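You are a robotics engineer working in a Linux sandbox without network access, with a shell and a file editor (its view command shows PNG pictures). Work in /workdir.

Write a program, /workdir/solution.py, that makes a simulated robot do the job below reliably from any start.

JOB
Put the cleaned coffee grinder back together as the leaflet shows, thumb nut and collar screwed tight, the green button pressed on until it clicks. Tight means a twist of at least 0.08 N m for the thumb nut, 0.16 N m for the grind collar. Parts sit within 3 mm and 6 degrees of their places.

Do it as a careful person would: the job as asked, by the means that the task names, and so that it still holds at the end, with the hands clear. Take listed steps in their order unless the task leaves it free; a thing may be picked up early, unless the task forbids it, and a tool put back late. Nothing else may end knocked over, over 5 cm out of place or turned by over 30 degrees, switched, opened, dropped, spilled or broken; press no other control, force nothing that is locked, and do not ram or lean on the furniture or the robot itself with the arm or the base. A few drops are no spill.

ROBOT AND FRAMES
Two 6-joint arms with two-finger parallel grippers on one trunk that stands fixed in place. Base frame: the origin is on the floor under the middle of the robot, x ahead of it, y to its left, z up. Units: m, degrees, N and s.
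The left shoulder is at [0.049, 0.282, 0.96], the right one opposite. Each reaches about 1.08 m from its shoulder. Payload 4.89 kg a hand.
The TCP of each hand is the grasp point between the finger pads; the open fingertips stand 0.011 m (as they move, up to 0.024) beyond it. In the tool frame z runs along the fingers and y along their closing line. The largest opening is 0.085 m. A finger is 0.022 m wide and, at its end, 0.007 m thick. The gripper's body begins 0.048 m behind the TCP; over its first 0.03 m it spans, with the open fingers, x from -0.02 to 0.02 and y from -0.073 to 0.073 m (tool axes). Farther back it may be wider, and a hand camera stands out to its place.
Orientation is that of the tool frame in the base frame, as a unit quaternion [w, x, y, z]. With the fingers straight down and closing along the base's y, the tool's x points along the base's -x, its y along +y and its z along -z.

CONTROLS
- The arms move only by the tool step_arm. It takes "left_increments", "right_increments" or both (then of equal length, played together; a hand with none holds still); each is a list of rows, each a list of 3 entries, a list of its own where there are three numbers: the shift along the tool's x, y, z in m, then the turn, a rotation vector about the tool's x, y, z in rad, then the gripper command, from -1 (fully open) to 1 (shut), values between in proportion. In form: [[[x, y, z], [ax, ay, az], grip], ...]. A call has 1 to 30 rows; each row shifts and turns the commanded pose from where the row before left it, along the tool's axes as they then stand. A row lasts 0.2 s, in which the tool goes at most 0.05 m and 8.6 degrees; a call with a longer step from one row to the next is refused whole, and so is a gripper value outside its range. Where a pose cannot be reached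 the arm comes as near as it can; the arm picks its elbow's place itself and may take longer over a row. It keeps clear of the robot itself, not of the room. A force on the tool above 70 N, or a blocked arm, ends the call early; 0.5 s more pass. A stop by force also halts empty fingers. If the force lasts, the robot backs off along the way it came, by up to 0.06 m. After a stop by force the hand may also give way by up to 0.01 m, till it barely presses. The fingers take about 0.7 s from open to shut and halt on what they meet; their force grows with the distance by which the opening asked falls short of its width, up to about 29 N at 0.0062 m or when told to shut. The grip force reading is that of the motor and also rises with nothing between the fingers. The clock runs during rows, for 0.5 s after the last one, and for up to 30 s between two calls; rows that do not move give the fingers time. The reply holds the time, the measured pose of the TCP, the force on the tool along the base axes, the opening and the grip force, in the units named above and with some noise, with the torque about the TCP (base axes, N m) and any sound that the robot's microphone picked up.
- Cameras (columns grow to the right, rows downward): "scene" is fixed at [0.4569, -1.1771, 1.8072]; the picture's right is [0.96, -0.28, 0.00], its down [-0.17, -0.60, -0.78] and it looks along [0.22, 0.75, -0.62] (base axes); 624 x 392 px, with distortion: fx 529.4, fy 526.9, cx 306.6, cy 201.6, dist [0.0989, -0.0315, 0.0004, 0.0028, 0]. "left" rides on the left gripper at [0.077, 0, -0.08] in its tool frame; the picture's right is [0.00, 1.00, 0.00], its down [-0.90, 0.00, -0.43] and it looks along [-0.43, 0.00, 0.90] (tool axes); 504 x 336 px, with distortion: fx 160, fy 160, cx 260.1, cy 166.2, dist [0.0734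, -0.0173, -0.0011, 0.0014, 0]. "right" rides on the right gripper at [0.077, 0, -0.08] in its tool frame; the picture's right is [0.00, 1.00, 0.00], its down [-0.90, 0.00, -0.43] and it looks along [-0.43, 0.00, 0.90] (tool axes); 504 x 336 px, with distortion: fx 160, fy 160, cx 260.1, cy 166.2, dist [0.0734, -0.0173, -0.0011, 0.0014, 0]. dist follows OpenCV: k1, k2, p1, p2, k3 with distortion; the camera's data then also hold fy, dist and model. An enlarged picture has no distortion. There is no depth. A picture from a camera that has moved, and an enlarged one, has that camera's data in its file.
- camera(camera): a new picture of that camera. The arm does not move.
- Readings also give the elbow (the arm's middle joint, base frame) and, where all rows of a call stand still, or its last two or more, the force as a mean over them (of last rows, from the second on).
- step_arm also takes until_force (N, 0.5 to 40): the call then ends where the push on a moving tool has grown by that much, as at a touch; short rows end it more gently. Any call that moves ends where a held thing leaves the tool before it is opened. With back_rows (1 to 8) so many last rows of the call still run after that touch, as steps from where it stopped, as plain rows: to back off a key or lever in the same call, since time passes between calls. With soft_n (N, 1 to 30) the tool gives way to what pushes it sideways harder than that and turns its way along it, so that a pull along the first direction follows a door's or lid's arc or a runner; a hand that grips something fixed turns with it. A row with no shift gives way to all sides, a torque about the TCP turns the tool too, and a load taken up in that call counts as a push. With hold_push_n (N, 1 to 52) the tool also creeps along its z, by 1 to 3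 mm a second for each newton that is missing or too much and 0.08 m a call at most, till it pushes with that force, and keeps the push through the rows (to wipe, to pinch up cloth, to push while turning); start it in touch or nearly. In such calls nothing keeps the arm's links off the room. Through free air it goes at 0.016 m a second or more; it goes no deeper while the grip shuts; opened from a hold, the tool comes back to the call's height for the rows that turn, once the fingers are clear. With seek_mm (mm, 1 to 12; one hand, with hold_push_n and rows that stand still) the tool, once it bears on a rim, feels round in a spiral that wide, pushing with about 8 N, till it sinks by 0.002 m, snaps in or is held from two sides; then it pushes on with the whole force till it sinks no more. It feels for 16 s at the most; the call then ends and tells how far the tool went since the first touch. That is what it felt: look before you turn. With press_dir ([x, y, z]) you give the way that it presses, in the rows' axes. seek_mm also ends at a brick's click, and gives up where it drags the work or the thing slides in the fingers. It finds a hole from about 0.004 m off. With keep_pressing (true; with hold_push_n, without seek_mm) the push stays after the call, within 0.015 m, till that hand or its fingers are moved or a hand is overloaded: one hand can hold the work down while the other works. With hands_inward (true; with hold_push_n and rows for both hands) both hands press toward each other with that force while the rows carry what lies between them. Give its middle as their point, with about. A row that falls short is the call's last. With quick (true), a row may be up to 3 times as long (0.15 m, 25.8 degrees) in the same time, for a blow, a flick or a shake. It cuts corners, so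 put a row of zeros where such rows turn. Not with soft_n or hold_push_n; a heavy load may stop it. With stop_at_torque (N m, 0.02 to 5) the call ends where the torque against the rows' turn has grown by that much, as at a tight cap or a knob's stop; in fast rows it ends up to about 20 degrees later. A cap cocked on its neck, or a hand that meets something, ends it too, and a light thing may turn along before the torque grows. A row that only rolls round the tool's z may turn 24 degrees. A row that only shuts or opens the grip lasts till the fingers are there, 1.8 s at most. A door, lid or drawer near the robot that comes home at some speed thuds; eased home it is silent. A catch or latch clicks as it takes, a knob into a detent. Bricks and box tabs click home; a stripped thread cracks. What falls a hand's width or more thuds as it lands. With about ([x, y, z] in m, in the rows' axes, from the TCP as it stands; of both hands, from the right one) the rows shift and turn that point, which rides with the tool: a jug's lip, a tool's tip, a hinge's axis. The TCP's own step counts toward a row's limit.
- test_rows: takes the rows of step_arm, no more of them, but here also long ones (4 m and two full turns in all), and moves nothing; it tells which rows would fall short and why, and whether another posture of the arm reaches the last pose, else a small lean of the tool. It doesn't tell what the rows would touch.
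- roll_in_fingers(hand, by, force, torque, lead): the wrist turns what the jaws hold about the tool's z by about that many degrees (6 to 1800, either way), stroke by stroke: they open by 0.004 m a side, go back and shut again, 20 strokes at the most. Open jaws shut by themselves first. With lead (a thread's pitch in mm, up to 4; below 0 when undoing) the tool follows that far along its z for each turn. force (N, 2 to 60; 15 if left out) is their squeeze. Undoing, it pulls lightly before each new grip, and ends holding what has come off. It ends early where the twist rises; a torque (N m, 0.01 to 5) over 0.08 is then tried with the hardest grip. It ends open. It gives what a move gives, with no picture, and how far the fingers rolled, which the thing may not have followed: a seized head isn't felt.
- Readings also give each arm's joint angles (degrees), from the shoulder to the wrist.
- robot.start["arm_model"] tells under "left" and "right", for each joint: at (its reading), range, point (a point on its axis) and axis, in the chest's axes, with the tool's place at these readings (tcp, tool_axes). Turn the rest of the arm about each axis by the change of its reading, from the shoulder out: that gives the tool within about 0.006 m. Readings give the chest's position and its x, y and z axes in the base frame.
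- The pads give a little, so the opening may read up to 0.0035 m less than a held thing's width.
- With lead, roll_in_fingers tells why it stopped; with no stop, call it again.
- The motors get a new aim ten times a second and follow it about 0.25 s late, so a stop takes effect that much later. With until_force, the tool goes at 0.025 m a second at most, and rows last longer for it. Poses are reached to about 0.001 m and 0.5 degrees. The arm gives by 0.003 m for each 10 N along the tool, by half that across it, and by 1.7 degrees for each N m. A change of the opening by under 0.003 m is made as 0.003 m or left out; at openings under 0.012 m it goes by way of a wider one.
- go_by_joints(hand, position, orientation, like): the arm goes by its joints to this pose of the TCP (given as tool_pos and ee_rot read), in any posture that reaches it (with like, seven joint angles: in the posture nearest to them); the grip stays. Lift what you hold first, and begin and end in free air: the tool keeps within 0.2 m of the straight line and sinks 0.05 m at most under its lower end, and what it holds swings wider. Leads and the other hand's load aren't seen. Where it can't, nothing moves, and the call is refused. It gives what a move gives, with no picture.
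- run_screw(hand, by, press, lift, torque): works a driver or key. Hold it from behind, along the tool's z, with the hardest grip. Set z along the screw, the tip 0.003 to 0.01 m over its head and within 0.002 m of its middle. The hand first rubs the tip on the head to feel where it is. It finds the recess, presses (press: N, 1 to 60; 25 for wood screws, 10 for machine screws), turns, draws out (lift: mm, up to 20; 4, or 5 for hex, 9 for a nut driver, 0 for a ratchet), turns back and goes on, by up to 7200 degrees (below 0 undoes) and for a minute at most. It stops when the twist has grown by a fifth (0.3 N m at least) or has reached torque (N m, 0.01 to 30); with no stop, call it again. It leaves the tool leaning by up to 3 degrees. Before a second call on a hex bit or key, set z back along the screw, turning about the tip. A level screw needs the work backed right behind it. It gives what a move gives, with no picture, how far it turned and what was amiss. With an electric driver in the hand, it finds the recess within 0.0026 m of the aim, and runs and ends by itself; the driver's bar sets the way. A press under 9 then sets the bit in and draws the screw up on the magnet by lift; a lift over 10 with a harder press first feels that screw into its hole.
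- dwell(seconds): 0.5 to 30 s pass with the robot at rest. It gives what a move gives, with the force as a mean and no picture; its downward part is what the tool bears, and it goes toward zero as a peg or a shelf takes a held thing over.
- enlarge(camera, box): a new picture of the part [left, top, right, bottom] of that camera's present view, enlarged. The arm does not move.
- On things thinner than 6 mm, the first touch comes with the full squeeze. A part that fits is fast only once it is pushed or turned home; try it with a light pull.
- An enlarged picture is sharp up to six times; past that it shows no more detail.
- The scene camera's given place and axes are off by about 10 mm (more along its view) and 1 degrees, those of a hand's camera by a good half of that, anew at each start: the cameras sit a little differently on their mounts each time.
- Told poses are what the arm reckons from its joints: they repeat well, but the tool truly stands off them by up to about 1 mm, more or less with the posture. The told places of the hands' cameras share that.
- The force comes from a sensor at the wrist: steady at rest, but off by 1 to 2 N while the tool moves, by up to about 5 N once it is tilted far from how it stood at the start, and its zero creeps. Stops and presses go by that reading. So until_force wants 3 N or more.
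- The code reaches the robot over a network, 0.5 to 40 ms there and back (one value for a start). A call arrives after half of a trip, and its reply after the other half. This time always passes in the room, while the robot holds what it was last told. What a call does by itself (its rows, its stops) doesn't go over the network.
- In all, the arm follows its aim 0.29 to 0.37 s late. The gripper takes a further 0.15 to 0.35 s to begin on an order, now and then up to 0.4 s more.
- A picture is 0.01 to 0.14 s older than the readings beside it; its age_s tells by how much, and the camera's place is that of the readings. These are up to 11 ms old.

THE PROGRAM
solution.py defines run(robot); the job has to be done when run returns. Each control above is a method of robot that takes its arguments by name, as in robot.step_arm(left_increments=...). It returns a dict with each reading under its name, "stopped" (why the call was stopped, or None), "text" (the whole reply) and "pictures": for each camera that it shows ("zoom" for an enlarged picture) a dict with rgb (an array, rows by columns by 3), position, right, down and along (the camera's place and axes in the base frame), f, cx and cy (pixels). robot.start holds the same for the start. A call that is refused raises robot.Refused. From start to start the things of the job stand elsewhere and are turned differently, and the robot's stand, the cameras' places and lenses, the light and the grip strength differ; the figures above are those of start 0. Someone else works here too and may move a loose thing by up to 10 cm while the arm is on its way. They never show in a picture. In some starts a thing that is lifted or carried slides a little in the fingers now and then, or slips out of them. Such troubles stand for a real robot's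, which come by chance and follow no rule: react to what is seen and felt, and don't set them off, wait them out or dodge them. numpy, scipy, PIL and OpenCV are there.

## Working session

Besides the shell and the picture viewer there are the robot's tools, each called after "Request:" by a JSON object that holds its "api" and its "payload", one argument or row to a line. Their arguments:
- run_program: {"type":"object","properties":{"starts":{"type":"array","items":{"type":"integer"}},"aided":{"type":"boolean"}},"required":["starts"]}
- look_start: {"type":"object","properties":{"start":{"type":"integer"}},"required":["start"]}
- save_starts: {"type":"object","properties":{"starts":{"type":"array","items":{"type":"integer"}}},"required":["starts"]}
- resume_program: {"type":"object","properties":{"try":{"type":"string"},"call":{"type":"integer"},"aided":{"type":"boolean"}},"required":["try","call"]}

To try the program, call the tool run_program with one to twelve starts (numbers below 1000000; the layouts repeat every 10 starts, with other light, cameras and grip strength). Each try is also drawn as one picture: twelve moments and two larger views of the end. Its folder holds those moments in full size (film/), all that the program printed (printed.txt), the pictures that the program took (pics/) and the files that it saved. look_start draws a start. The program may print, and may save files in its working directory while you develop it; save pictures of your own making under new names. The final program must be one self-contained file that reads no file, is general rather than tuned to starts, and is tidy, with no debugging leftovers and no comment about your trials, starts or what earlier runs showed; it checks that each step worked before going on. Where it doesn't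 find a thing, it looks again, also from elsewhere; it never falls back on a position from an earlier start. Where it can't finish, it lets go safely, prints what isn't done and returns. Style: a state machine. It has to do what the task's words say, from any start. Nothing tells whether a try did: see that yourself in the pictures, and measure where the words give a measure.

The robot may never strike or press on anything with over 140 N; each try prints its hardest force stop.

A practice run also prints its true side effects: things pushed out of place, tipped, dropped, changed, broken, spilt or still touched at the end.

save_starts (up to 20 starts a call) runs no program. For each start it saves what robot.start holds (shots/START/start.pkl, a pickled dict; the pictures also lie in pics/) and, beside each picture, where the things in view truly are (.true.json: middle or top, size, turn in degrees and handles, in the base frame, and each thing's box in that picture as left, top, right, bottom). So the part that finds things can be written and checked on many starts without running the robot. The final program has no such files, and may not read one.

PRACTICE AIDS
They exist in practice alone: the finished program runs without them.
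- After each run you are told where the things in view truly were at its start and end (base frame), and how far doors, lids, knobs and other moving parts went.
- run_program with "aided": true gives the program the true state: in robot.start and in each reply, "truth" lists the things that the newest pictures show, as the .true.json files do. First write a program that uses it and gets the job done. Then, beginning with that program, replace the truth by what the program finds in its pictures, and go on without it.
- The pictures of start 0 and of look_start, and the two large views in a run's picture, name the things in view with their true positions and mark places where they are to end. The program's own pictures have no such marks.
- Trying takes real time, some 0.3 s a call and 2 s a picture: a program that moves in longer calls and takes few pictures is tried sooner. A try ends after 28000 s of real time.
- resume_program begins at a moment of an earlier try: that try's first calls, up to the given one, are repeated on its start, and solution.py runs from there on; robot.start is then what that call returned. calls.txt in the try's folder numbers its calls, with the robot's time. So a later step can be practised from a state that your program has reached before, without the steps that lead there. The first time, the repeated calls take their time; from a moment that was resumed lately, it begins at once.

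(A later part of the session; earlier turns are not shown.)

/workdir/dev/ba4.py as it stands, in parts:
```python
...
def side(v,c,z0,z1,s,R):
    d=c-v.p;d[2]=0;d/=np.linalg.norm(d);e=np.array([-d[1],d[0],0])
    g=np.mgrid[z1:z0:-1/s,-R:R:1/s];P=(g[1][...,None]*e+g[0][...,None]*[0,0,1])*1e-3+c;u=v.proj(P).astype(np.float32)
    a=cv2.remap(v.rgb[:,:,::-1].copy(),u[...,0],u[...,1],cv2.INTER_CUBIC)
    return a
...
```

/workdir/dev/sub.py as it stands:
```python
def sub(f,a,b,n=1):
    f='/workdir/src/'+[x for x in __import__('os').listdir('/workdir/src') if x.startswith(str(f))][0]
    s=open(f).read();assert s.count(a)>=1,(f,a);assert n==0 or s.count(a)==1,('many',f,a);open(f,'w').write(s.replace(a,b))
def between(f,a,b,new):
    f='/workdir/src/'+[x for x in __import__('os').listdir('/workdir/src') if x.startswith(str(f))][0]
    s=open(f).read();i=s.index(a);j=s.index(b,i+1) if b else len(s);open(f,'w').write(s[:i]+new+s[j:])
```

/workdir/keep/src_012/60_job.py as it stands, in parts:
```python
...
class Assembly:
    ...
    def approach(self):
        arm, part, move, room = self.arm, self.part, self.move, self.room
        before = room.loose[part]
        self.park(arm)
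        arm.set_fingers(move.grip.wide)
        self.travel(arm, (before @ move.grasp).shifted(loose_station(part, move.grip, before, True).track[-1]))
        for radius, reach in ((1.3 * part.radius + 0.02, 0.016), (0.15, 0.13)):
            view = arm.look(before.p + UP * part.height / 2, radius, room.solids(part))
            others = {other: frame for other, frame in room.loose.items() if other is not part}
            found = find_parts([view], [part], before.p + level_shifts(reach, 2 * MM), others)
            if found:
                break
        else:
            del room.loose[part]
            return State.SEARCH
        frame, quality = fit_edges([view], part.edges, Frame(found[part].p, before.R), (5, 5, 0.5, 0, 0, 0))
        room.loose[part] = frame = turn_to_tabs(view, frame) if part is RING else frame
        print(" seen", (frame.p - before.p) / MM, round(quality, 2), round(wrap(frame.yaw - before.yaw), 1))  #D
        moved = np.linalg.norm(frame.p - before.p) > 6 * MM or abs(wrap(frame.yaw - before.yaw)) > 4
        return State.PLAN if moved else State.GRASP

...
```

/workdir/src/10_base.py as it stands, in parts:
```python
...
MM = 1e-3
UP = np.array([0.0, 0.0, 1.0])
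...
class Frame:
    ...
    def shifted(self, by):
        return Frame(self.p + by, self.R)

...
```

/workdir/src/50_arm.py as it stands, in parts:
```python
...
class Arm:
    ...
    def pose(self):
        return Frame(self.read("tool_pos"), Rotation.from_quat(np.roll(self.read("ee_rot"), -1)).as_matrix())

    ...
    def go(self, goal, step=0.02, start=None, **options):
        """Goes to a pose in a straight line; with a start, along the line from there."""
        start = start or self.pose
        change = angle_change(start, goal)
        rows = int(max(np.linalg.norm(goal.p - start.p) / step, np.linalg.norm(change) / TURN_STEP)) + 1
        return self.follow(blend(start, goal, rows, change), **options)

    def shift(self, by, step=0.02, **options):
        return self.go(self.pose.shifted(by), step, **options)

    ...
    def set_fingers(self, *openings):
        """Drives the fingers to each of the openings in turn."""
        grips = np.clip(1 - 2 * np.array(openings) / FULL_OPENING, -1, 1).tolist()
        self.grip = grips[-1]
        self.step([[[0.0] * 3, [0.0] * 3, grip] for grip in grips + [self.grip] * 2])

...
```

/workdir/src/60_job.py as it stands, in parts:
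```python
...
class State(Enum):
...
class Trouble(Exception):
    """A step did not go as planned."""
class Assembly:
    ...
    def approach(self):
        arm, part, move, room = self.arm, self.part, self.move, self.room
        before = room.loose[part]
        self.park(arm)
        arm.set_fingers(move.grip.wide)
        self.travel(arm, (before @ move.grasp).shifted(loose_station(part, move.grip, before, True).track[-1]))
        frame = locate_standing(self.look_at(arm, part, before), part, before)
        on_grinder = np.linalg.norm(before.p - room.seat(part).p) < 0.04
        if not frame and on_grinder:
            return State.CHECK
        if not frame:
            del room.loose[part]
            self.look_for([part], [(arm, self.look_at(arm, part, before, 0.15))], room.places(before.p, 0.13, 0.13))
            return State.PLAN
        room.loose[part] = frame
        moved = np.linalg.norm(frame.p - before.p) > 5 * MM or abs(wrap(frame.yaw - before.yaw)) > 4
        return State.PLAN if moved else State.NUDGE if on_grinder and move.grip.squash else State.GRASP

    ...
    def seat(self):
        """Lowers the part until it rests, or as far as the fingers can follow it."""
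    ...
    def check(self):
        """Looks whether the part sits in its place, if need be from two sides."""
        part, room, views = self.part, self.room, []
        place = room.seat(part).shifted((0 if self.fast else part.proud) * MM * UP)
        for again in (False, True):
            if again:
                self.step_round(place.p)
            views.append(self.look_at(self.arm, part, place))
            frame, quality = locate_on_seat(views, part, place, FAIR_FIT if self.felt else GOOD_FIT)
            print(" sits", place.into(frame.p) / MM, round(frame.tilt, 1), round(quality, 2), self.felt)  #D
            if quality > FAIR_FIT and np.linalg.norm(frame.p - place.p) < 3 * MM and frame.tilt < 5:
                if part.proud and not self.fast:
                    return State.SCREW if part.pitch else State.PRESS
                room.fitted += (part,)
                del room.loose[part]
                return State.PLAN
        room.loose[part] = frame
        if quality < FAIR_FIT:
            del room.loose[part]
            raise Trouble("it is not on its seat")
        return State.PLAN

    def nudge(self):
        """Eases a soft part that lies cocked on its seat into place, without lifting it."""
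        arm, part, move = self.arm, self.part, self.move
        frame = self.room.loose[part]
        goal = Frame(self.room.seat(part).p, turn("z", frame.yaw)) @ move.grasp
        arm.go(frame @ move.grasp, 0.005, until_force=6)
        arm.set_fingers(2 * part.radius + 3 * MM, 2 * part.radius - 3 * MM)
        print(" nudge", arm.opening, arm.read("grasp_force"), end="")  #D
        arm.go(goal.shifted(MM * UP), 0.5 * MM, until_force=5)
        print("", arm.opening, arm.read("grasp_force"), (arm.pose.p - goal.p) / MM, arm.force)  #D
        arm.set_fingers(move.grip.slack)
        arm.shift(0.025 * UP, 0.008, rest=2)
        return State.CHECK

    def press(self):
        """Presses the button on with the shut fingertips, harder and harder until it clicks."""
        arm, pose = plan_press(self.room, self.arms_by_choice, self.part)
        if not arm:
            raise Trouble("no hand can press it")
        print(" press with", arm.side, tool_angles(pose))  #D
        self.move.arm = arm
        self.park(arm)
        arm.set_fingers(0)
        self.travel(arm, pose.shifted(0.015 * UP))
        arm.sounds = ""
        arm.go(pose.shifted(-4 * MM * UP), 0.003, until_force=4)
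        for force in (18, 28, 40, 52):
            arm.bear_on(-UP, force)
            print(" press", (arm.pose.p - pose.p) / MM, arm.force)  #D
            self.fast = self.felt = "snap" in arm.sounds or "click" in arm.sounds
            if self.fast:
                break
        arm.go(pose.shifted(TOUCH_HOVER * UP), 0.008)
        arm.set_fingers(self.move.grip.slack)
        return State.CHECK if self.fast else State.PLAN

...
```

```bash
cd /workdir; cat src/30* src/35*; cat dev/rec.py dev/build.sh dev/resume.py dev/lg
```

```text
# ---------------------------------------------------------------- pictures

def told_camera(picture):
    axes = np.array([picture["right"], picture["down"], picture["along"]], float).T
    return Frame(np.array(picture["position"], float), Rotation.from_matrix(axes).as_matrix())


def sample(image, pixels, interpolation=cv2.INTER_LINEAR):
    flat = np.clip(pixels.reshape(-1, 2), -9, 9999).astype(np.float32)
    padded = np.resize(flat, (len(flat) // 1000 + 1, 1000, 2))
    values = cv2.remap(image, padded, None, interpolation, borderMode=cv2.BORDER_REPLICATE)
    return values.reshape(-1, *image.shape[2:])[:len(flat)].reshape(*pixels.shape[:-1], *image.shape[2:])


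def ramp(value, none, full):
    return np.clip((value - none) / (full - none), 0, 1)


def colour_maps(image):
    """Colour classes by two ratios that hardly change with the light."""
    red, green, blue = np.moveaxis(image, -1, 0)
    redness, yellowness = (red - green) / (red + green + 4), (green - blue) / (green + blue + 4)
    grey = ramp(yellowness, 0.26, 0.16) * ramp(np.abs(redness - 0.05), 0.25, 0.15)
    deep = ramp(yellowness, 0.42, 0.54)
    return {"grey": grey,
            "white": grey * ramp(green, 14, 34),
            "black": np.maximum(grey * ramp(green, 70, 30), ramp(red, 16, 8)),
            "wood": ramp(yellowness, 0.16, 0.25) * ramp(yellowness, 0.66, 0.54) * ramp(np.abs(redness - 0.24), 0.2, 0.14),
            "vivid": np.maximum(deep * ramp(redness, 0.02, 0.1), ramp(redness, 0.38, 0.48)),
            "orange": deep * ramp(redness, 0.28, 0.35),
            "red": ramp(redness, 0.4, 0.5) * ramp(yellowness, 0.62, 0.5),
            "green": ramp(redness, -0.08, -0.22)}


def edge_strength(change, contrast):
    return np.where(contrast.any(-1), np.maximum((change * contrast).sum(-1), 0), np.linalg.norm(change, axis=-1))


class View:
    """A picture, the place of its camera and the solids that hide things in it."""

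    def __init__(self, picture, camera, blockers=()):
        self.camera, self.blockers = camera, list(blockers)
        self.focal = np.array([picture["f"], picture.get("fy", picture["f"])])
        self.centre = np.array([picture["cx"], picture["cy"]])
        self.distortion = picture.get("dist", (0.0, 0.0))
        self.image = cv2.GaussianBlur(np.asarray(picture["rgb"], np.float32), (0, 0), 0.8)
        self.size = np.array(self.image.shape[1::-1])
        self.cache = {}

    def project(self, points):
        local = self.camera.into(points)
        flat = local[..., :2] / np.maximum(local[..., 2:], 1e-3)
        square = np.minimum((flat ** 2).sum(-1, keepdims=True), 4)
        return flat * (1 + self.distortion[0] * square + self.distortion[1] * square ** 2) * self.focal + self.centre

    def holds(self, pixels, border=4):
        return ((pixels > border) & (pixels < self.size - 1 - border)).all(-1)

    def pixels_per_metre(self, point):
        return self.focal[0] / max(self.camera.into(point)[2], 0.02)

    def slopes(self, blur):
        """Gradients of the colour's logarithm along the columns and the rows."""
        if blur not in self.cache:
            soft = cv2.GaussianBlur(np.log(self.image + 8), (0, 0), blur)
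            self.cache[blur] = [cv2.Sobel(soft, -1, a, 1 - a) * blur / 8 for a in (1, 0)]
        return self.cache[blur]

    def colour(self, name):
        """How much each pixel has the named colour, from 0 to 1."""
        if name.startswith("not "):
            return 1 - self.colour(name[4:])
        if name not in self.cache:
            self.cache.update(colour_maps(self.image))
        return self.cache[name]

    def share(self, name, points):
        """How much of each set of points in the picture shows the colour; 0 where most lie outside."""
        pixels = self.project(points)
        inside = self.holds(pixels, 0)
        return (sample(self.colour(name), pixels) * inside).sum(-1) / np.maximum(inside.sum(-1), 0.6 * inside.shape[-1])

    def outline(self, edges, frame):
        """The edge samples in sight: their points, their normals in the picture, their contrast."""
        eye = frame.into(self.camera.p)
        rows = edges(eye)
        across = unit(np.cross(rows[:, TANGENT], rows[:, POINT] - eye))
        across *= np.sign((across * rows[:, OUTWARD]).sum(1))[:, None]
        points = frame.out(rows[:, POINT] + across * rows[:, FILLET, None])
        pixels = self.project(points)
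        along = unit(self.project(points + 1e-4 * rows[:, TANGENT] @ frame.R.T) - pixels)
        normal = np.stack([along[:, 1], -along[:, 0]], 1)
        normal *= np.sign((normal * (self.project(points + 1e-4 * across @ frame.R.T) - pixels)).sum(1))[:, None]
        seen = self.holds(pixels) & ~hidden(points, self.camera.p, self.blockers)
        return points[seen], normal[seen], rows[seen, CONTRAST]

    def edge_support(self, edges, frame, shifts, blur):
        """For each shift of the frame and each edge sample, how well the picture's slopes agree (up to 1)."""
        points, normal, contrast = self.outline(edges, frame)
        if not len(points):
            return np.zeros((len(shifts), 0))
        pixels = self.project(points + shifts[:, None])
        dx, dy = (sample(slope, pixels) for slope in self.slopes(blur))
        outward = dx * normal[:, :1] + dy * normal[:, 1:]
        agreement = (outward ** 2).sum(-1) / ((dx ** 2 + dy ** 2).sum(-1) + 1e-9)
        strength = edge_strength(outward, contrast)
        return (2 * agreement - 1) * strength / (strength + 0.08)

    def find_edges(self, pixels, normal, contrast, reach):
        """The offset of the best edge along each normal, and whether there is one."""
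        offsets = span(reach + 1.5, 0.5)
        colours = sample(self.image, pixels[:, None] + normal[:, None] * offsets[:, None], cv2.INTER_CUBIC)
        change, offsets = colours[:, 4:] - colours[:, :-4], offsets[3:-3]
        strength = edge_strength(change, contrast[:, None])
        before, here, after = strength[:, :-2], strength[:, 1:-1], strength[:, 2:]
        peaks = here * (here >= before) * (here > after)
        best = np.arange(len(here)), (peaks / (1 + (offsets / reach) ** 2)).argmax(1)
        between = (before[best] - after[best]) / np.minimum(before[best] - 2 * here[best] + after[best], -1e-6)
        return offsets[best[1]] + 0.25 * np.clip(between, -1, 1), peaks[best] > 2.5


def best_shift(views, edges, frame, shifts, step):
    """The frame moved by that one of the shifts at which its edges are best supported."""
    support = []
    for view in views:
        blur = max(1, round(0.6 * step * view.pixels_per_metre(frame.p)))
        support.append(view.edge_support(edges, frame, shifts, blur))
    support = np.hstack(support)
    score = support.sum(1) / max(support.shape[1], 20)
    return frame.shifted(shifts[score.argmax()]), float(score.max())


def fit_edges(views, edges, start, freedom, prior=None, reaches=(7, 4, 2.5, 2.5)):
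    """Fits a frame so that its edges lie on those of the pictures.

    `freedom` holds how far it may plausibly be from the prior: three shifts (mm) and three
    turns (degrees). Returns the frame and the share of the edge samples that were matched.
    """
    prior, freedom = prior or start, np.array(freedom, float)
    free = freedom > 0
    change = np.r_[(start.p - prior.p) / MM, np.degrees(Rotation.from_matrix(start.R @ prior.R.T).as_rotvec())]

    def misses(values):
        change[free] = values
        frame = prior.nudged(change)
        return np.concatenate([((view.project(frame.out(local)) - pixels) * normal).sum(1)
                               for view, local, pixels, normal in matches])

    for reach in reaches:
        frame, matches, total = prior.nudged(change), [], 0
        for view in views:
            points, normal, contrast = view.outline(edges, frame)
            if len(points):
                pixels = view.project(points)
                offset, found = view.find_edges(pixels, normal, contrast, reach)
                pixels = pixels + normal * offset[:, None]
                matches.append((view, frame.into(points[found]), pixels[found], normal[found]))
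                total += len(points)
        if sum(len(match[1]) for match in matches) < 12:
            return start, 0.0
        tolerance = np.concatenate([np.full(len(local), max(1, MODEL_ERROR * view.pixels_per_metre(frame.out(local[0]))))
                                    for view, local, _, _ in matches])
        for width in (reach / 2, reach / 4):
            weight = 3 / np.sqrt(1 + (misses(change[free]) / width) ** 2) / reach / tolerance
            result = least_squares(lambda x: np.r_[misses(x) * weight, x / freedom[free]], change[free], method="lm")
            left_over = misses(result.x)
    return prior.nudged(change), float((np.abs(left_over) < tolerance).sum() / total)


def calibrate_on_fingers(pictures, nominal, opening):
    """The camera's true frame in the tool frame, and the quality of that fit."""
    views = [View(picture, nominal) for picture in pictures]
    rows = pad_edges(opening)
    tool = Frame()
    for half, step in ((24 * MM, 1.5 * MM), (2.5 * MM, 0.5 * MM)):
        tool, _ = best_shift(views, lambda eye: rows, tool, grid(*[span(half, step)] * 3), step)
    tool, quality = fit_edges(views, lambda eye: rows, tool, (9, 9, 9, 1, 1, 1), reaches=(9, 7, 5, 4, 2.5, 2.5))
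    return tool.inverse() @ nominal, quality


# ---------------------------------------------------------------- finding things

def level_shifts(half, step):
    return grid(span(half, step), span(half, step), [0])


def colour_match(view, part, places):
    """How well the picture's colours suit the part standing at each of the places."""
    score = np.ones(len(places))
    near = heading(view.camera.p - places)
    for name, radius, height, half in part.colours:
        alive = np.flatnonzero(score > 0.1)
        if len(alive):
            angles = near[alive, None] + np.linspace(-half, half, 13)[:-1] + half / 12 + (180 if half < 0 else 0)
            score[alive] *= view.share(name, places[alive, None] + (radial(angles) * radius + UP * height) * MM)
    return score


def sightings(view, part, places, step, count=3):
    """The likeliest spots of a standing part, by colour and outline: a list of (score, frame)."""
    places = places[view.holds(view.project(places + UP * part.colours[0][2] * MM), 10)]
    score, found = colour_match(view, part, places), []
    for _ in range(4 * count):
        if len(found) == count or not len(score) or score.max() <= 0.1:
            break
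        colours, place = score.max(), places[score.argmax()]
        score[np.linalg.norm(places - place, axis=1) < 12 * MM] = 0
        rim = place + radial(np.arange(0, 360, 30)) * part.colours[0][1] * MM + UP * part.colours[0][2] * MM
        if hidden(rim, view.camera.p, view.blockers).mean() < 0.5:
            frame, _ = best_shift([view], part.edges, Frame(place), level_shifts(8 * MM, step / 2), step / 2)
            frame, outline = best_shift([view], part.edges, frame, level_shifts(step / 2, step / 6), step / 6)
            found.append((outline * np.sqrt(colours), frame))
    return found


def spot_red_housing(views, counter):
    """A rough place of the grinder: where all the views see red."""
    places = grid(np.arange(0.4, 1.2, 0.01), np.arange(-0.8, 0.8, 0.01), [counter])
    core = grid(*[span(0.03, 0.03)] * 2, [0.04, 0.07, 0.1])
    score = np.sum([np.sqrt(view.share("red", places[:, None] + core)) for view in views], 0)
    return places[score.argmax()] if score.max() > 0.6 else None


def find_grinder(views, near, edges):
    """The grinder's frame near a rough place, or None."""
    plate = grid(np.linspace(70, 130, 5), span(60, 20), [14]) * MM

    def ranked(starts, half, step):
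        found = [best_shift(views, edges, start, level_shifts(half, step), step) for start in starts]
        found = [(score - max(view.share("wood", frame.out(plate)) for view in views), frame) for frame, score in found]
        return sorted(found, key=lambda candidate: -candidate[0])

    rough = ranked(spins(Frame(near), np.arange(0, 360, 5)), 0.05, 5 * MM)
    fine = ranked([start for _, frame in rough[:4] for start in spins(frame, span(4, 1))], 6 * MM, 2 * MM)
    print("grinder scores", [round(c[0], 2) for c in rough[:4]], round(fine[0][0], 2), (fine[0][1].p - near) / MM)  #D
    return fit_edges(views, edges, fine[0][1], (5, 5, 5, 0, 0, 3))[0] if rough[0][0] > 0.3 else None


def find_leaflet(views, grinder):
    """The leaflet's frame: a light board with the counter's wood before and beside it."""
    half = LEAFLET_HALF_WIDTH
    rims = [leaflet_points(np.linspace(6 - half, half - 6, 12), [8]),
            leaflet_points([8 - half, half - 8], np.linspace(10, 200, 8))]
    beyond = [grid([12], np.linspace(-half, half, 12), [0]) * MM,
              leaflet_points([-half - 14, half + 14], np.linspace(5, 70, 6))]
    best, places, yaws = None, grid(np.arange(0.55, 1.1, 0.01), grinder.p[1] + span(0.8, 0.01), grinder.p[2:]), span(45, 3)
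    for _ in range(2):
        results = []
        for view, yaw in itertools.product(views, yaws):
            score = np.ones(len(places))
            for name, points in zip(("white", "white", "wood", "wood"), rims + beyond):
                alive = score > 0.2
                score[alive] *= view.share(name, places[alive, None] + points @ turn("z", 180 + yaw).T)
            results.append((score.max(), yaw, places[score > score.max() - 0.01].mean(0)))
        score, yaw, place = max(results, key=lambda result: result[0])
        best = Frame(place, turn("z", 180 + yaw)) if score > 0.25 else None
        places, yaws = place + level_shifts(0.02, 2 * MM), yaw + span(3, 0.5)
    return best


def find_wall(views, grinder):
    """A frame on the counter's far edge, with x into the wall: the wood ends there and at the near edge."""
    results = []
    places = grinder.p + grid(np.arange(0.06, COUNTER_DEPTH, 4 * MM), [0], [0])
    for yaw in span(30, 0.5):
        score = 0
        for view, (depth, out) in itertools.product(views, ((0, radial(yaw)), (-COUNTER_DEPTH, -radial(yaw)))):
            edge = places[:, None] + grid([depth], span(0.5, 0.02), [0]) @ turn("z", yaw).T
            wood = [sample(view.colour("wood"), view.project(edge + out * by)) for by in (-0.008, 0.008, 0.05, 0.1)]
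            score = score + (wood[0] * np.prod(1 - np.array(wood[1:]), 0) * view.holds(view.project(edge))).sum(1)
        results.append((score.max(), Frame(places[score.argmax()], turn("z", yaw))))
    return max(results, key=lambda result: result[0])[1]


def locate_standing(view, part, expected):
    """The frame of a part that stands about where it is expected, or None."""
    frame, _ = best_shift([view], part.edges, expected, level_shifts(0.012, 0.6 * MM), 0.6 * MM)
    frame, quality = fit_edges([view], part.edges, frame, (5, 5, 0, 0, 0, 0))
    print(" seen", part.name, (frame.p - expected.p)[:2] / MM, round(quality, 2))  #D
    if quality < CLEAR_FIT:
        return None
    return turn_to_tabs(view, frame) if part is RING else frame


def locate(views, edges, expected, shifts, tilted, freedom, enough=GOOD_FIT):
    """A frame and the quality of its fit: the expected one, unless a shifted or a tilted one is clearly better."""
    frame, quality = fit_edges(views, edges, expected, (1, 1, 1, 0, 0, 0), reaches=(9, 5, 3, 3))
    for starts, free in (([expected], (*freedom[:3], 0, 0, 0)), (tilted, freedom)):
        if quality < enough:
            start, _ = max((best_shift(views, edges, start, shifts, 1.5 * MM) for start in starts), key=lambda s: s[1])
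            other = fit_edges(views, edges, start, free, reaches=(9, 5, 3, 3))
            frame, quality = other if other[1] > quality + 1 - GOOD_FIT else (frame, quality)
    return frame, quality


def locate_in_fingers(view, load):
    """The frame of a held part, which may have slid or swung between the pads. The view is in the tool frame."""
    pads = Frame(0.012 * UP)
    swung = [pads @ Frame(R=R) @ pads.inverse() @ load.frame for R in turn("y", span(36, 6))]
    shifts = grid(span(0.018, 1.5 * MM), [0], span(0.024, 1.5 * MM))
    return locate([view], load.edges, load.frame, shifts, swung, (3, 1, 3, 0.5, 4, 0.5))


def locate_on_seat(views, part, seat, enough):
    """The frame of a part that has been let go over its seat: it may be stuck or cocked."""
    middle = seat @ Frame(UP * part.height / 3)
    tilts = [turn("z", way) @ turn("y", tilt) @ turn("z", -way) for way in range(0, 360, 45) for tilt in (8, 18)]
    shifts = grid(*[span(8 * MM, 2 * MM)] * 2, np.arange(0, 0.031, 3 * MM))
    return locate(views, part.edges, seat, shifts, [middle @ Frame(R=R) @ middle.inverse() @ seat for R in tilts],
                  (3, 3, 3, 4, 4, 0), enough)


def turn_to_tabs(view, frame):
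    """The ring burr's frame, turned so that its red tabs lie along y."""
    tab = grid(span(4, 1), [22.5, 24.5], np.linspace(1, 9, 5)) * MM
    tabs = np.vstack([tab, tab * (1, -1, 1)])
    turned = spins(frame, span(90, 1)[:-1])
    score = view.share("red", np.array([candidate.out(tabs) for candidate in turned]))
    weight = ramp(score, 0.7 * score.max(), score.max() + 1e-6)
    angle = heading(weight @ radial(2 * span(90, 1)[:-1])) / 2
    return frame @ Frame(R=turn("z", angle))


# ================= dev recorder (not in the final program)
import pickle as _pk, base64 as _b64, zlib as _zl, traceback as _tb, dataclasses as _dc, enum as _en, time as _tm
np.set_printoptions(precision=2, suppress=True, linewidth=170)
_NAMES = {'green button': 'start button'}
class _Rec:
    def __init__(s, robot):
        s._r = robot; s.start = robot.start; s.Refused = robot.Refused; s.n = 0; s.log = []; s.truth = {}; s.state = ''; s.t = 0
        for t in robot.start.get('truth', []): s.truth[t['name']] = t
    def __getattr__(s, name):
        f = getattr(s._r, name)
        def call(**k):
            o = f(**k); s.n += 1; s.t = o.get('time_s', s.t)
            for t in o.get('truth') or []: s.truth[t['name']] = t
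            e = {a: b for a, b in o.items() if a != 'pictures'}
            for p in (o.get('pictures') or {}).values(): s.pic = e['pic'] = dict(p, rgb=cv2.imencode('.png', p['rgb'])[1])
            s.log.append(dict(n=s.n, call=name, args=k, reply=e, state=s.state))
            if o['stopped']: print(f'   [{s.n}] stop:', o['stopped'].split(';')[0].replace('the force on the tool changed by as much as was asked','touch').replace('stopped in ','')[:200])
            for l in o['text'].split('\n'):
                if name not in ('enlarge', 'camera') and l and not l.startswith(('left', 'right', 'time_s', 'chest', 'stopped in', 'stops so far')): print(f'   [{s.n}] >>', l[:300])
            return o
        return call
def _dump(o):
    if isinstance(o, Part): return ('#P', o.name)
    if isinstance(o, Arm): return ('#A', o.side)
    if isinstance(o, _Rec): return ('#R',)
    if isinstance(o, _en.Enum): return ('#E', o.name)
    if type(o).__name__ in globals() and hasattr(o, '__dict__') and not isinstance(o, dict): return ('#O', type(o).__name__, _dump(vars(o)))
    if isinstance(o, dict): return ('#D', type(o), [(_dump(a), _dump(b)) for a, b in o.items()])
    if isinstance(o, (list, set, tuple)): return ('#L', type(o), [_dump(a) for a in o])
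    return o
def _load(o, job):
    if isinstance(o, tuple) and o and isinstance(o[0], str) and o[0][:1] == '#':
        if o[0] == '#P': return [p for p in LEAFLET_ORDER if p.name == o[1]][0]
        if o[0] == '#A': return job.arms[o[1] == 'right']
        if o[0] == '#R': return job.robot
        if o[0] == '#E': return State[o[1]]
        if o[0] == '#D': return o[1]({_load(a, job): _load(b, job) for a, b in o[2]})
        if o[0] == '#L': return o[1](_load(a, job) for a in o[2])
        x = Room() if o[1] == 'Room' else object.__new__(globals()[o[1]]); vars(x).update(_load(o[2], job)); return x
    return o
_RESUME = None
_STOP = None
_HOOK = None
def truth_of(job, part):
    t = job.robot.truth.get(_NAMES.get(part.name, part.name)); b = job.robot.truth.get('grinder body')
    if not t or not b: return ''
    R = turn('z', b['yaw'] - 90); G = Frame(np.r_[b['centre'][:2], .822] - .04 * R[:, 0], R)
    return f"truth xy {G.into(t['centre'])[:2] / MM} z {(np.array(t['foot_top_z']) - .822) / MM} tilt {t['tilt']} yaw {wrap(t['yaw'] - b['yaw']):.0f} body {b['centre'][:2]} {b['yaw']}"
def run(robot):
    global print
    import builtins, functools; logf = open('log.txt', 'w'); print = functools.partial(builtins.print, file=logf, flush=True)
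    rec = _Rec(robot); saves = []; views = []
    state = None
    if _RESUME:
        start, state, data, arms, rec.n = _pk.loads(_zl.decompress(_b64.b64decode(_RESUME)))
        rec.start = start
    job = Assembly(rec)
    if _RESUME:
        vars(job).update(_load(data, job))
        for arm, a in zip(job.arms, arms): vars(arm).update(_load(a, job))
    look, lih = Arm.look, Arm.look_in_hand
    def looking(arm, *a, f=look, **k):
        v = f(arm, *a, **k); cam = v.camera if f is look else arm.pose @ arm.mount
        views.append(dict(n=rec.n, pic=rec.pic, state=rec.state, side=arm.side, cam=(cam.p, cam.R), hand=f is lih, mount=(arm.mount.p, arm.mount.R), opening=arm.opening,
                          truth=dict(rec.truth), job=_dump({a: b for a, b in vars(job).items() if not callable(b)})))
        return v
    Arm.look = looking; Arm.look_in_hand = lambda arm, *a: looking(arm, *a, f=lih)
    init = View.__init__
    def wrapped(name, f):
        def g():
            part = job.part.name if job.part else ''
            rec.state = f'{name}:{part}'
            saves.append((name, part, _dump({a: b for a, b in vars(job).items() if not callable(b)}),
                          [_dump({a: b for a, b in vars(arm).items() if a != 'lens' and b is not rec.start}) for arm in job.arms], rec.n))
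            if _STOP and _STOP(name, part): return None
            print(f'[{rec.n}] {name}', end=' ')
            out = f()
            if name in ('check',): print('   ', truth_of(job, job.part))
            return out
        return g
    names = [s.name.lower() for s in State] if 'State' in globals() else 'survey plan approach grasp carry align seat release'.split()
    for name in names:
        if hasattr(job, name): setattr(job, name, wrapped(name, getattr(job, name)))
    try:
        if _HOOK: _HOOK(job)
        elif state: job.run(State[state.upper()] if 'State' in globals() else state)
        else: job.run()
    except Exception as e: _tb.print_exc(file=logf); builtins.print('EXC', rec.state, repr(e))
    finally:
        Arm.look = look; Arm.look_in_hand = lih
        start = {k: v for k, v in rec.start.items() if k != 'truth'}
        start['pictures'] = {k: dict(v, rgb=np.zeros_like(v['rgb'])) for k, v in start['pictures'].items()}
        _pk.dump(dict(start=start, saves=saves, log=rec.log, views=views), open('rec.pkl', 'wb'))
        builtins.print('last', rec.state, 'calls', rec.n, 'time', rec.t, 'cpu', round(_tm.process_time()))
#!/bin/sh
# build.sh [extra files...]: solution.py = src/*.py + extras; with no extras the #D lines are stripped (final build)
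cd /workdir
if [ $# -eq 0 ]; then cat src/*.py | grep -v '#D$' > solution.py; else cat src/*.py "$@" > solution.py; fi
python3 -m py_compile solution.py && wc -l solution.py
"""resume.py RUN STATE PART [extra.py...] : builds a solution that resumes at the last such state (or STATE = call number)"""
import sys,pickle,zlib,base64,subprocess,glob
run=glob.glob(f'/workdir/runs/{sys.argv[1]}*')[0];R=pickle.load(open(run+'/rec.pkl','rb'))
S=[s for s in R['saves'] if s[0]==sys.argv[2] and (sys.argv[3] in s[1] or sys.argv[3]==str(s[4]))][0]
blob=base64.b64encode(zlib.compress(pickle.dumps((R['start'],S[0],S[2],S[3],S[4])))).decode()
open('/tmp/res.py','w').write(f'_RESUME="{blob}"\n')
subprocess.run(['/workdir/dev/build.sh','dev/rec.py','/tmp/res.py']+sys.argv[4:])
print('try',run.split('/')[-1],'call',S[4])
#!/bin/sh
# lg RUNDIR FROMREGEX [N]: compact log from the first match
sed -n "/$2/,\$p" /workdir/runs/$1/log.txt | grep -v -e 'turned' -e '^ seen' -e 'stop: row.*touch$' -e '^grinder \[' -e '^missing \[\]' | sed 's/np.float64//g; s/  */ /g' | cut -c1-190 | head -${3:-40}
```

```bash
cd /workdir; ls runs | tail -12; dev/lg 024*31 '==== gasket' 60
```

```text
019_start29
020_start3
021_start3
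022_start3
023_start3
024_start30
024_start31
024_start32
024_start38
025_start31
026_start31
027_start31
[229] plan ==== gasket left [135. 20. 0.] 37 0.47 None
[229] approach seen gasket [-0.69 -0.33] 0.91
[233] grasp width 0.0377 1.0 [0.06 0.55 0.53] [-0.26 -0.03 0.93]
[236] carry [237] align grinder [-0.38 -0.15 0.59] -0.05 0.76
 in hand [-0.39 0.18 3.23] 0.0 0.9
[240] carry [241] align grinder [ 0.06 0.13 -0.28] -0.15 0.7
 in hand [-0.12 0.02 0.1 ] 0.0 0.91
[245] seat down [0.11 0.13 7.86] [0.1 0.4 0.2]
[246] release [248] check sits [ 0.69 -0.67 3.06] 7.3 0.97 False
 sits [ 0.67 -0.59 3.23] 7.5 0.97 False
 truth xy [ 1.02 -1.36] z [177. 196.] tilt 7 yaw 55 body [0.789, -0.059] -92.0
[252] plan ==== gasket right [-136.4 8.94 7.54] 37 0.08 None
[252] approach seen gasket [ 0.62 -0.7 ] 0.94
[256] grasp width 0.0488 29.1 [-0.9 -0.21 0.36] [ 0.19 -0.15 -0.01]
[260] plan ==== gasket right [-136.4 8.94 7.54] 37 0.08 None
[260] approach seen gasket [ 0.38 -0.33] 0.93
[263] grasp width 0.0488 29.7 [-0.28 1.15 0.55] [-0.09 0.07 -0.11]
[267] plan ==== gasket right [-136.4 8.94 7.54] 37 0.08 None
[267] approach seen gasket [-0.01 -0.01] 0.92
[270] grasp width 0.0488 29.2 [-1.18 0.53 0.83] [ 0.12 0.08 -0.01]
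[274] plan ==== gasket right [-136.4 8.94 7.54] 37 0.08 None
[274] approach seen gasket [ 0.04 -0.34] 0.91
[277] grasp width 0.0492 28.5 [0.02 0.37 0.41] [ 0.47 -0.28 0.29]
[281] plan ==== gasket right [-136.4 8.94 7.54] 37 0.08 None
[281] approach seen gasket [1.55 1.09] 0.5
[285] plan [285] search seen hopper lid [ 0.59 -0.15] 0.81
missing ['gasket']
[303] search seen gasket [-1.43 0.79] 0.36
missing ['gasket']
[315] search missing ['gasket']
[325] search seen gasket [ 7.93 10.36] 0.27
missing ['gasket']
[336] plan [336] search missing ['gasket']
[346] plan [346] search seen gasket [ 4.38 -2.89] 0.28
missing ['gasket']
[357] plan [357] search missing ['gasket']
[367] give_up [367] finish Not done: still to be fitted are gasket, grind collar, bean hopper, finger guard, hopper lid.
```

```bash
cd /workdir; cat dev/sub.py; python3 - <<'E'
import sys; sys.path.insert(0,'dev')
from sub import *
between(60,'    def nudge(self):','    def press(self):','''    def nudge(self):
        """Presses lightly on a soft part that lies cocked on its seat, with a fingertip on either side."""
        arm, part, move = self.arm, self.part, self.move
        hover, touch = arm.pose, self.room.seat(part).shifted(part.height * UP) @ move.grasp
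        arm.set_fingers(move.grip.width * MM)
        arm.shift((touch.p - hover.p - 2 * MM) * UP, 0.002, until_force=5)
        print(" nudge", (arm.pose.p - touch.p)[2] / MM, arm.force)  #D
        arm.go(hover, 0.008)
        arm.set_fingers(move.grip.slack)
        return State.CHECK

''')
sub(60,'State.PLAN if moved else State.NUDGE if on_grinder and move.grip.squash else State.GRASP','State.PLAN if moved else State.GRASP')
sub(60,'''        on_grinder = np.linalg.norm(before.p - room.seat(part).p) < 0.04
        if not frame and on_grinder:
''','''        if not frame and np.linalg.norm(before.p - room.seat(part).p) < 0.04:
''')
sub(60,'''            raise Trouble("it is not on its seat")
        return State.PLAN
''','''            raise Trouble("it is not on its seat")
        return State.NUDGE if self.move.grip.squash and self.visits[State.NUDGE, part] < 3 else State.PLAN
''')
E
sed -n '/def nudge/,/def press/p' src/60_job.py; python3 dev/resume.py 024_start31 check 248
```

```text
def sub(f,a,b,n=1):
    f='/workdir/src/'+[x for x in __import__('os').listdir('/workdir/src') if x.startswith(str(f))][0]
    s=open(f).read();assert s.count(a)>=1,(f,a);assert n==0 or s.count(a)==1,('many',f,a);open(f,'w').write(s.replace(a,b))
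def between(f,a,b,new):
    f='/workdir/src/'+[x for x in __import__('os').listdir('/workdir/src') if x.startswith(str(f))][0]
    s=open(f).read();i=s.index(a);j=s.index(b,i+1) if b else len(s);open(f,'w').write(s[:i]+new+s[j:])
    def nudge(self):
        """Presses lightly on a soft part that lies cocked on its seat, with a fingertip on either side."""
        arm, part, move = self.arm, self.part, self.move
        hover, touch = arm.pose, self.room.seat(part).shifted(part.height * UP) @ move.grasp
        arm.set_fingers(move.grip.width * MM)
        arm.shift((touch.p - hover.p - 2 * MM) * UP, 0.002, until_force=5)
        print(" nudge", (arm.pose.p - touch.p)[2] / MM, arm.force)  #D
        arm.go(hover, 0.008)
        arm.set_fingers(move.grip.slack)
        return State.CHECK

    def press(self):
1915 solution.py
try 024_start31 call 248
```

Request:
{"api": "resume_program", "payload": {
  "try": "024_start31",
  "call": 248,
  "aided": true
}}

```text
start 31: the program ran to its end; ended at 848 s after 139 calls; force stops 0; side effects: none; picture: runs/028_start31/film.png
truly, at the start (base frame, m): grinder body middle [0.789, -0.059, 0.917], turned -92.0 degrees; paddle wheel middle [0.82, 0.122, 0.828], turned -105.0 degrees; cone burr middle [0.684, 0.214, 0.831], turned 55.0 degrees; ring burr middle [0.744, 0.42, 0.835], turned 85.0 degrees; gasket middle [0.901, 0.197, 0.827], turned -33.0 degrees; bean hopper middle [0.731, -0.256, 0.864], turned 176.0 degrees; finger guard middle [0.996, 0.195, 0.849], turned 63.0 degrees; hopper lid middle [0.705, -0.476, 0.836], turned 166.0 degrees; grounds cup middle [0.964, 0.103, 0.857], turned -73.0 degrees; thumb nut middle [0.765, -0.368, 0.829], turned 34.0 degrees; grind collar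 middle [0.77, 0.286, 0.847], turned -44.0 degrees; start button middle [0.863, 0.32, 0.829], turned -4.0 degrees
truly, at the end (base frame, m): grinder body middle [0.789, -0.058, 0.917], turned -92.0 degrees; paddle wheel middle [0.829, -0.06, 0.978], turned -108.0 degrees; cone burr middle [0.829, -0.06, 0.993], turned 56.0 degrees; ring burr middle [0.828, -0.06, 0.993], turned 89.0 degrees; gasket middle [0.828, -0.06, 1.006], turned -38.0 degrees; bean hopper middle [0.83, -0.06, 1.054], turned 173.0 degrees; finger guard middle [0.83, -0.059, 1.046], turned 65.0 degrees; hopper lid middle [0.83, -0.06, 1.104], turned 163.0 degrees; grounds cup middle [0.744, -0.057, 0.871], turned -75.0 degrees; thumb nut middle [0.829, -0.06, 1.009], turned 31.0 degrees; grind collar middle [0.829, -0.06, 0.997], turned -44.0 degrees; start button middle [0.706, -0.107, 0.844], turned -6.0 degrees
truly, parts that move: top plan drawer slides from 0 (shut) to 306 (open) mm: 0 at the start, 0 to 0 on the way, 0 at the end; top workshop drawer slides from 0 (shut) to 306 (open) mm: 0 at the start, 0 to 0 on the way, 0 at the end; third workshop drawer slides from 0 (shut) to 306 (open) mm: 0 at the start, 0 to 0 on the way, 0 at the end; top guest drawer slides from 0 (shut) to 306 (open) mm: 0 at the start, 0 to 0 on the way, 0 at the end; third guest drawer slides from 0 (shut) to 306 (open) mm: 0 at the start, 0 to 0 on the way, 0 at the end; third plan drawer slides from 0 (shut) to 306 (open) mm: 0 at the start, 0 to 0 on the way, 0 at the end; top spare drawer slides from 0 (shut) to 306 (open) mm: 0 at the start, 0 to 0 on the way, 0 at the end
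last finish:hopper lid calls 387 time 848.3 cpu 13
```

```bash
cd /workdir; dev/lg 028_start31 'check' 60; dev/build.sh dev/rec.py
```

```text
[248] check sits [ 0.68 -0.67 3.1 ] 7.4 0.97 False
 sits [ 0.68 -0.69 3.05] 7.3 0.97 False
 truth xy [ 1.02 -1.36] z [177. 196.] tilt 7 yaw 55 body [0.789, -0.059] -92.0
[252] nudge nudge 0.07703449612250779 [0.6 1. 3.7]
[256] check sits [ 0.44 -0.21 0.53] 0.0 0.97 False
 truth xy [ 0.99 -0.36] z [179. 190.] tilt 0 yaw 54 body [0.789, -0.059] -92.0
[257] plan ==== grind collar left [135. 20. 0.] 60 0.64 None
[257] approach seen grind collar [-0.46 -0.49] 0.92
[261] grasp width 0.0599 29.1 [-0.02 0.16 0.46] [-0.4 -0.35 0.24]
[264] carry [265] align grinder [-0.29 0.13 0.35] -0.15 0.82
 in hand [ 0.87 0.44 -0.73] 0.0 0.85
 down [-0.39 -0.25 3.78] [0.9 0.1 1. ]
[270] release [272] check sits [-0.53 -0.24 -0.53] 0.0 0.79 True
 truth xy [-0.05 0.6 ] z [154. 204.] tilt 0 yaw 45 body [0.789, -0.058] -92.0
[273] screw stroke right 19 [ 94.77 -20. 0. ]
 grinder [ 0.54 -0.35 -0.15] 0.23 0.72
 [302] stop: row 10 (right hand): the torque grew by the amount asked
0.25 0.31 0.31 0.31 0.33 [318] check sits [-0.44 -0.17 -0.33] 0.0 0.79 True
 truth xy [-0.05 0.6 ] z [150. 200.] tilt 0 yaw 48 body [0.789, -0.058] -92.0
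[319] plan ==== bean hopper right [157.5 10. 0. ] 4 0.1 None
[319] approach seen bean hopper [ 0.41 -0.13] 0.93
[322] grasp width 0.0041 26.4 [-0.86 0.62 -0.02] [ 0.02 -0.08 -0.12]
[325] carry [326] align grinder [ 1.15 -0.4 -0.59] -0.05 0.73
 in hand [ 0.63 -0.03 -0.57] 0.0 0.95
 down [0.04 0.22 0.51] [-1.1 0.9 0.7]
[331] release [333] check sits [-0.22 -0.22 0.19] 0.0 0.93 True
 truth xy [-1.04 0.57] z [190. 275.] tilt 0 yaw -95 body [0.789, -0.058] -92.0
[334] plan ==== finger guard left [127.5 30. 0. ] 14 6.98 [0.72 0.14 0.82]
[334] approach seen finger guard [3.17 7.81] 0.17
[340] plan ==== finger guard left [127.5 20. 0. ] 14 6.27 [0.72 0.14 0.82]
[340] approach seen finger guard [-0.09 -0.15] 1.0
[343] grasp width 0.0141 29.5 [0.4 0.09 0.91] [0.11 0.07 0.63]
[346] carry [348] set_down in hand [ 0.09 -0.19 -0.35] 0.0 1.0
[353] plan ==== finger guard right [-127.5 20. 0. ] 14 1.81 None
[353] approach seen finger guard [ 0.81 -1.46] 0.84
[357] grasp width 0.0141 29.8 [-1.09 -0.04 1.99] [ 0.25 -0.48 0.13]
[360] carry [361] align grinder [0.09 0.09 0.02] -0.37 0.95
 in hand [-0.46 0.43 0.21] 0.0 0.89
 down [-0.11 -0.14 -0.47] [-0.7 0. 2.6]
[367] release [369] check sits [-0.25 -0.42 -0.66] 0.0 0.62 True
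 truth xy [-1.01 -0.43] z [197. 252.] tilt 0 yaw 157 body [0.789, -0.058] -92.0
[370] plan ==== hopper lid right [-135. 20. 0.] 21 0.47 None
[370] approach seen hopper lid [0.41 0.29] 0.74
[374] grasp width 0.0215 30.1 [-1.29 0.01 1.27] [ 0.62 0.06 -0.23]
[377] carry [378] align grinder [ 0.03 -0.12 0.32] 0.35 0.9
 in hand [ 0.47 0.39 -0.44] 0.0 0.8
 down [ 0.28 0.36 -0.22] [-1.2 1. 2.2]
[383] release [385] check sits [-0.33 0.12 -0.36] 0.0 0.81 True
 truth xy [-1.04 0.57] z [268. 297.] tilt 0 yaw -105 body [0.789, -0.058] -92.0
[386] plan [386] finish The grinder is put together.
1914 solution.py
```

```bash
cd /workdir; mkdir -p keep/v028 && cp src/* keep/v028/; df -h /workdir | tail -1; du -sh runs
```

```text
/dev/vda        252G  2.8G   79G   4% /
1.2G	runs
```

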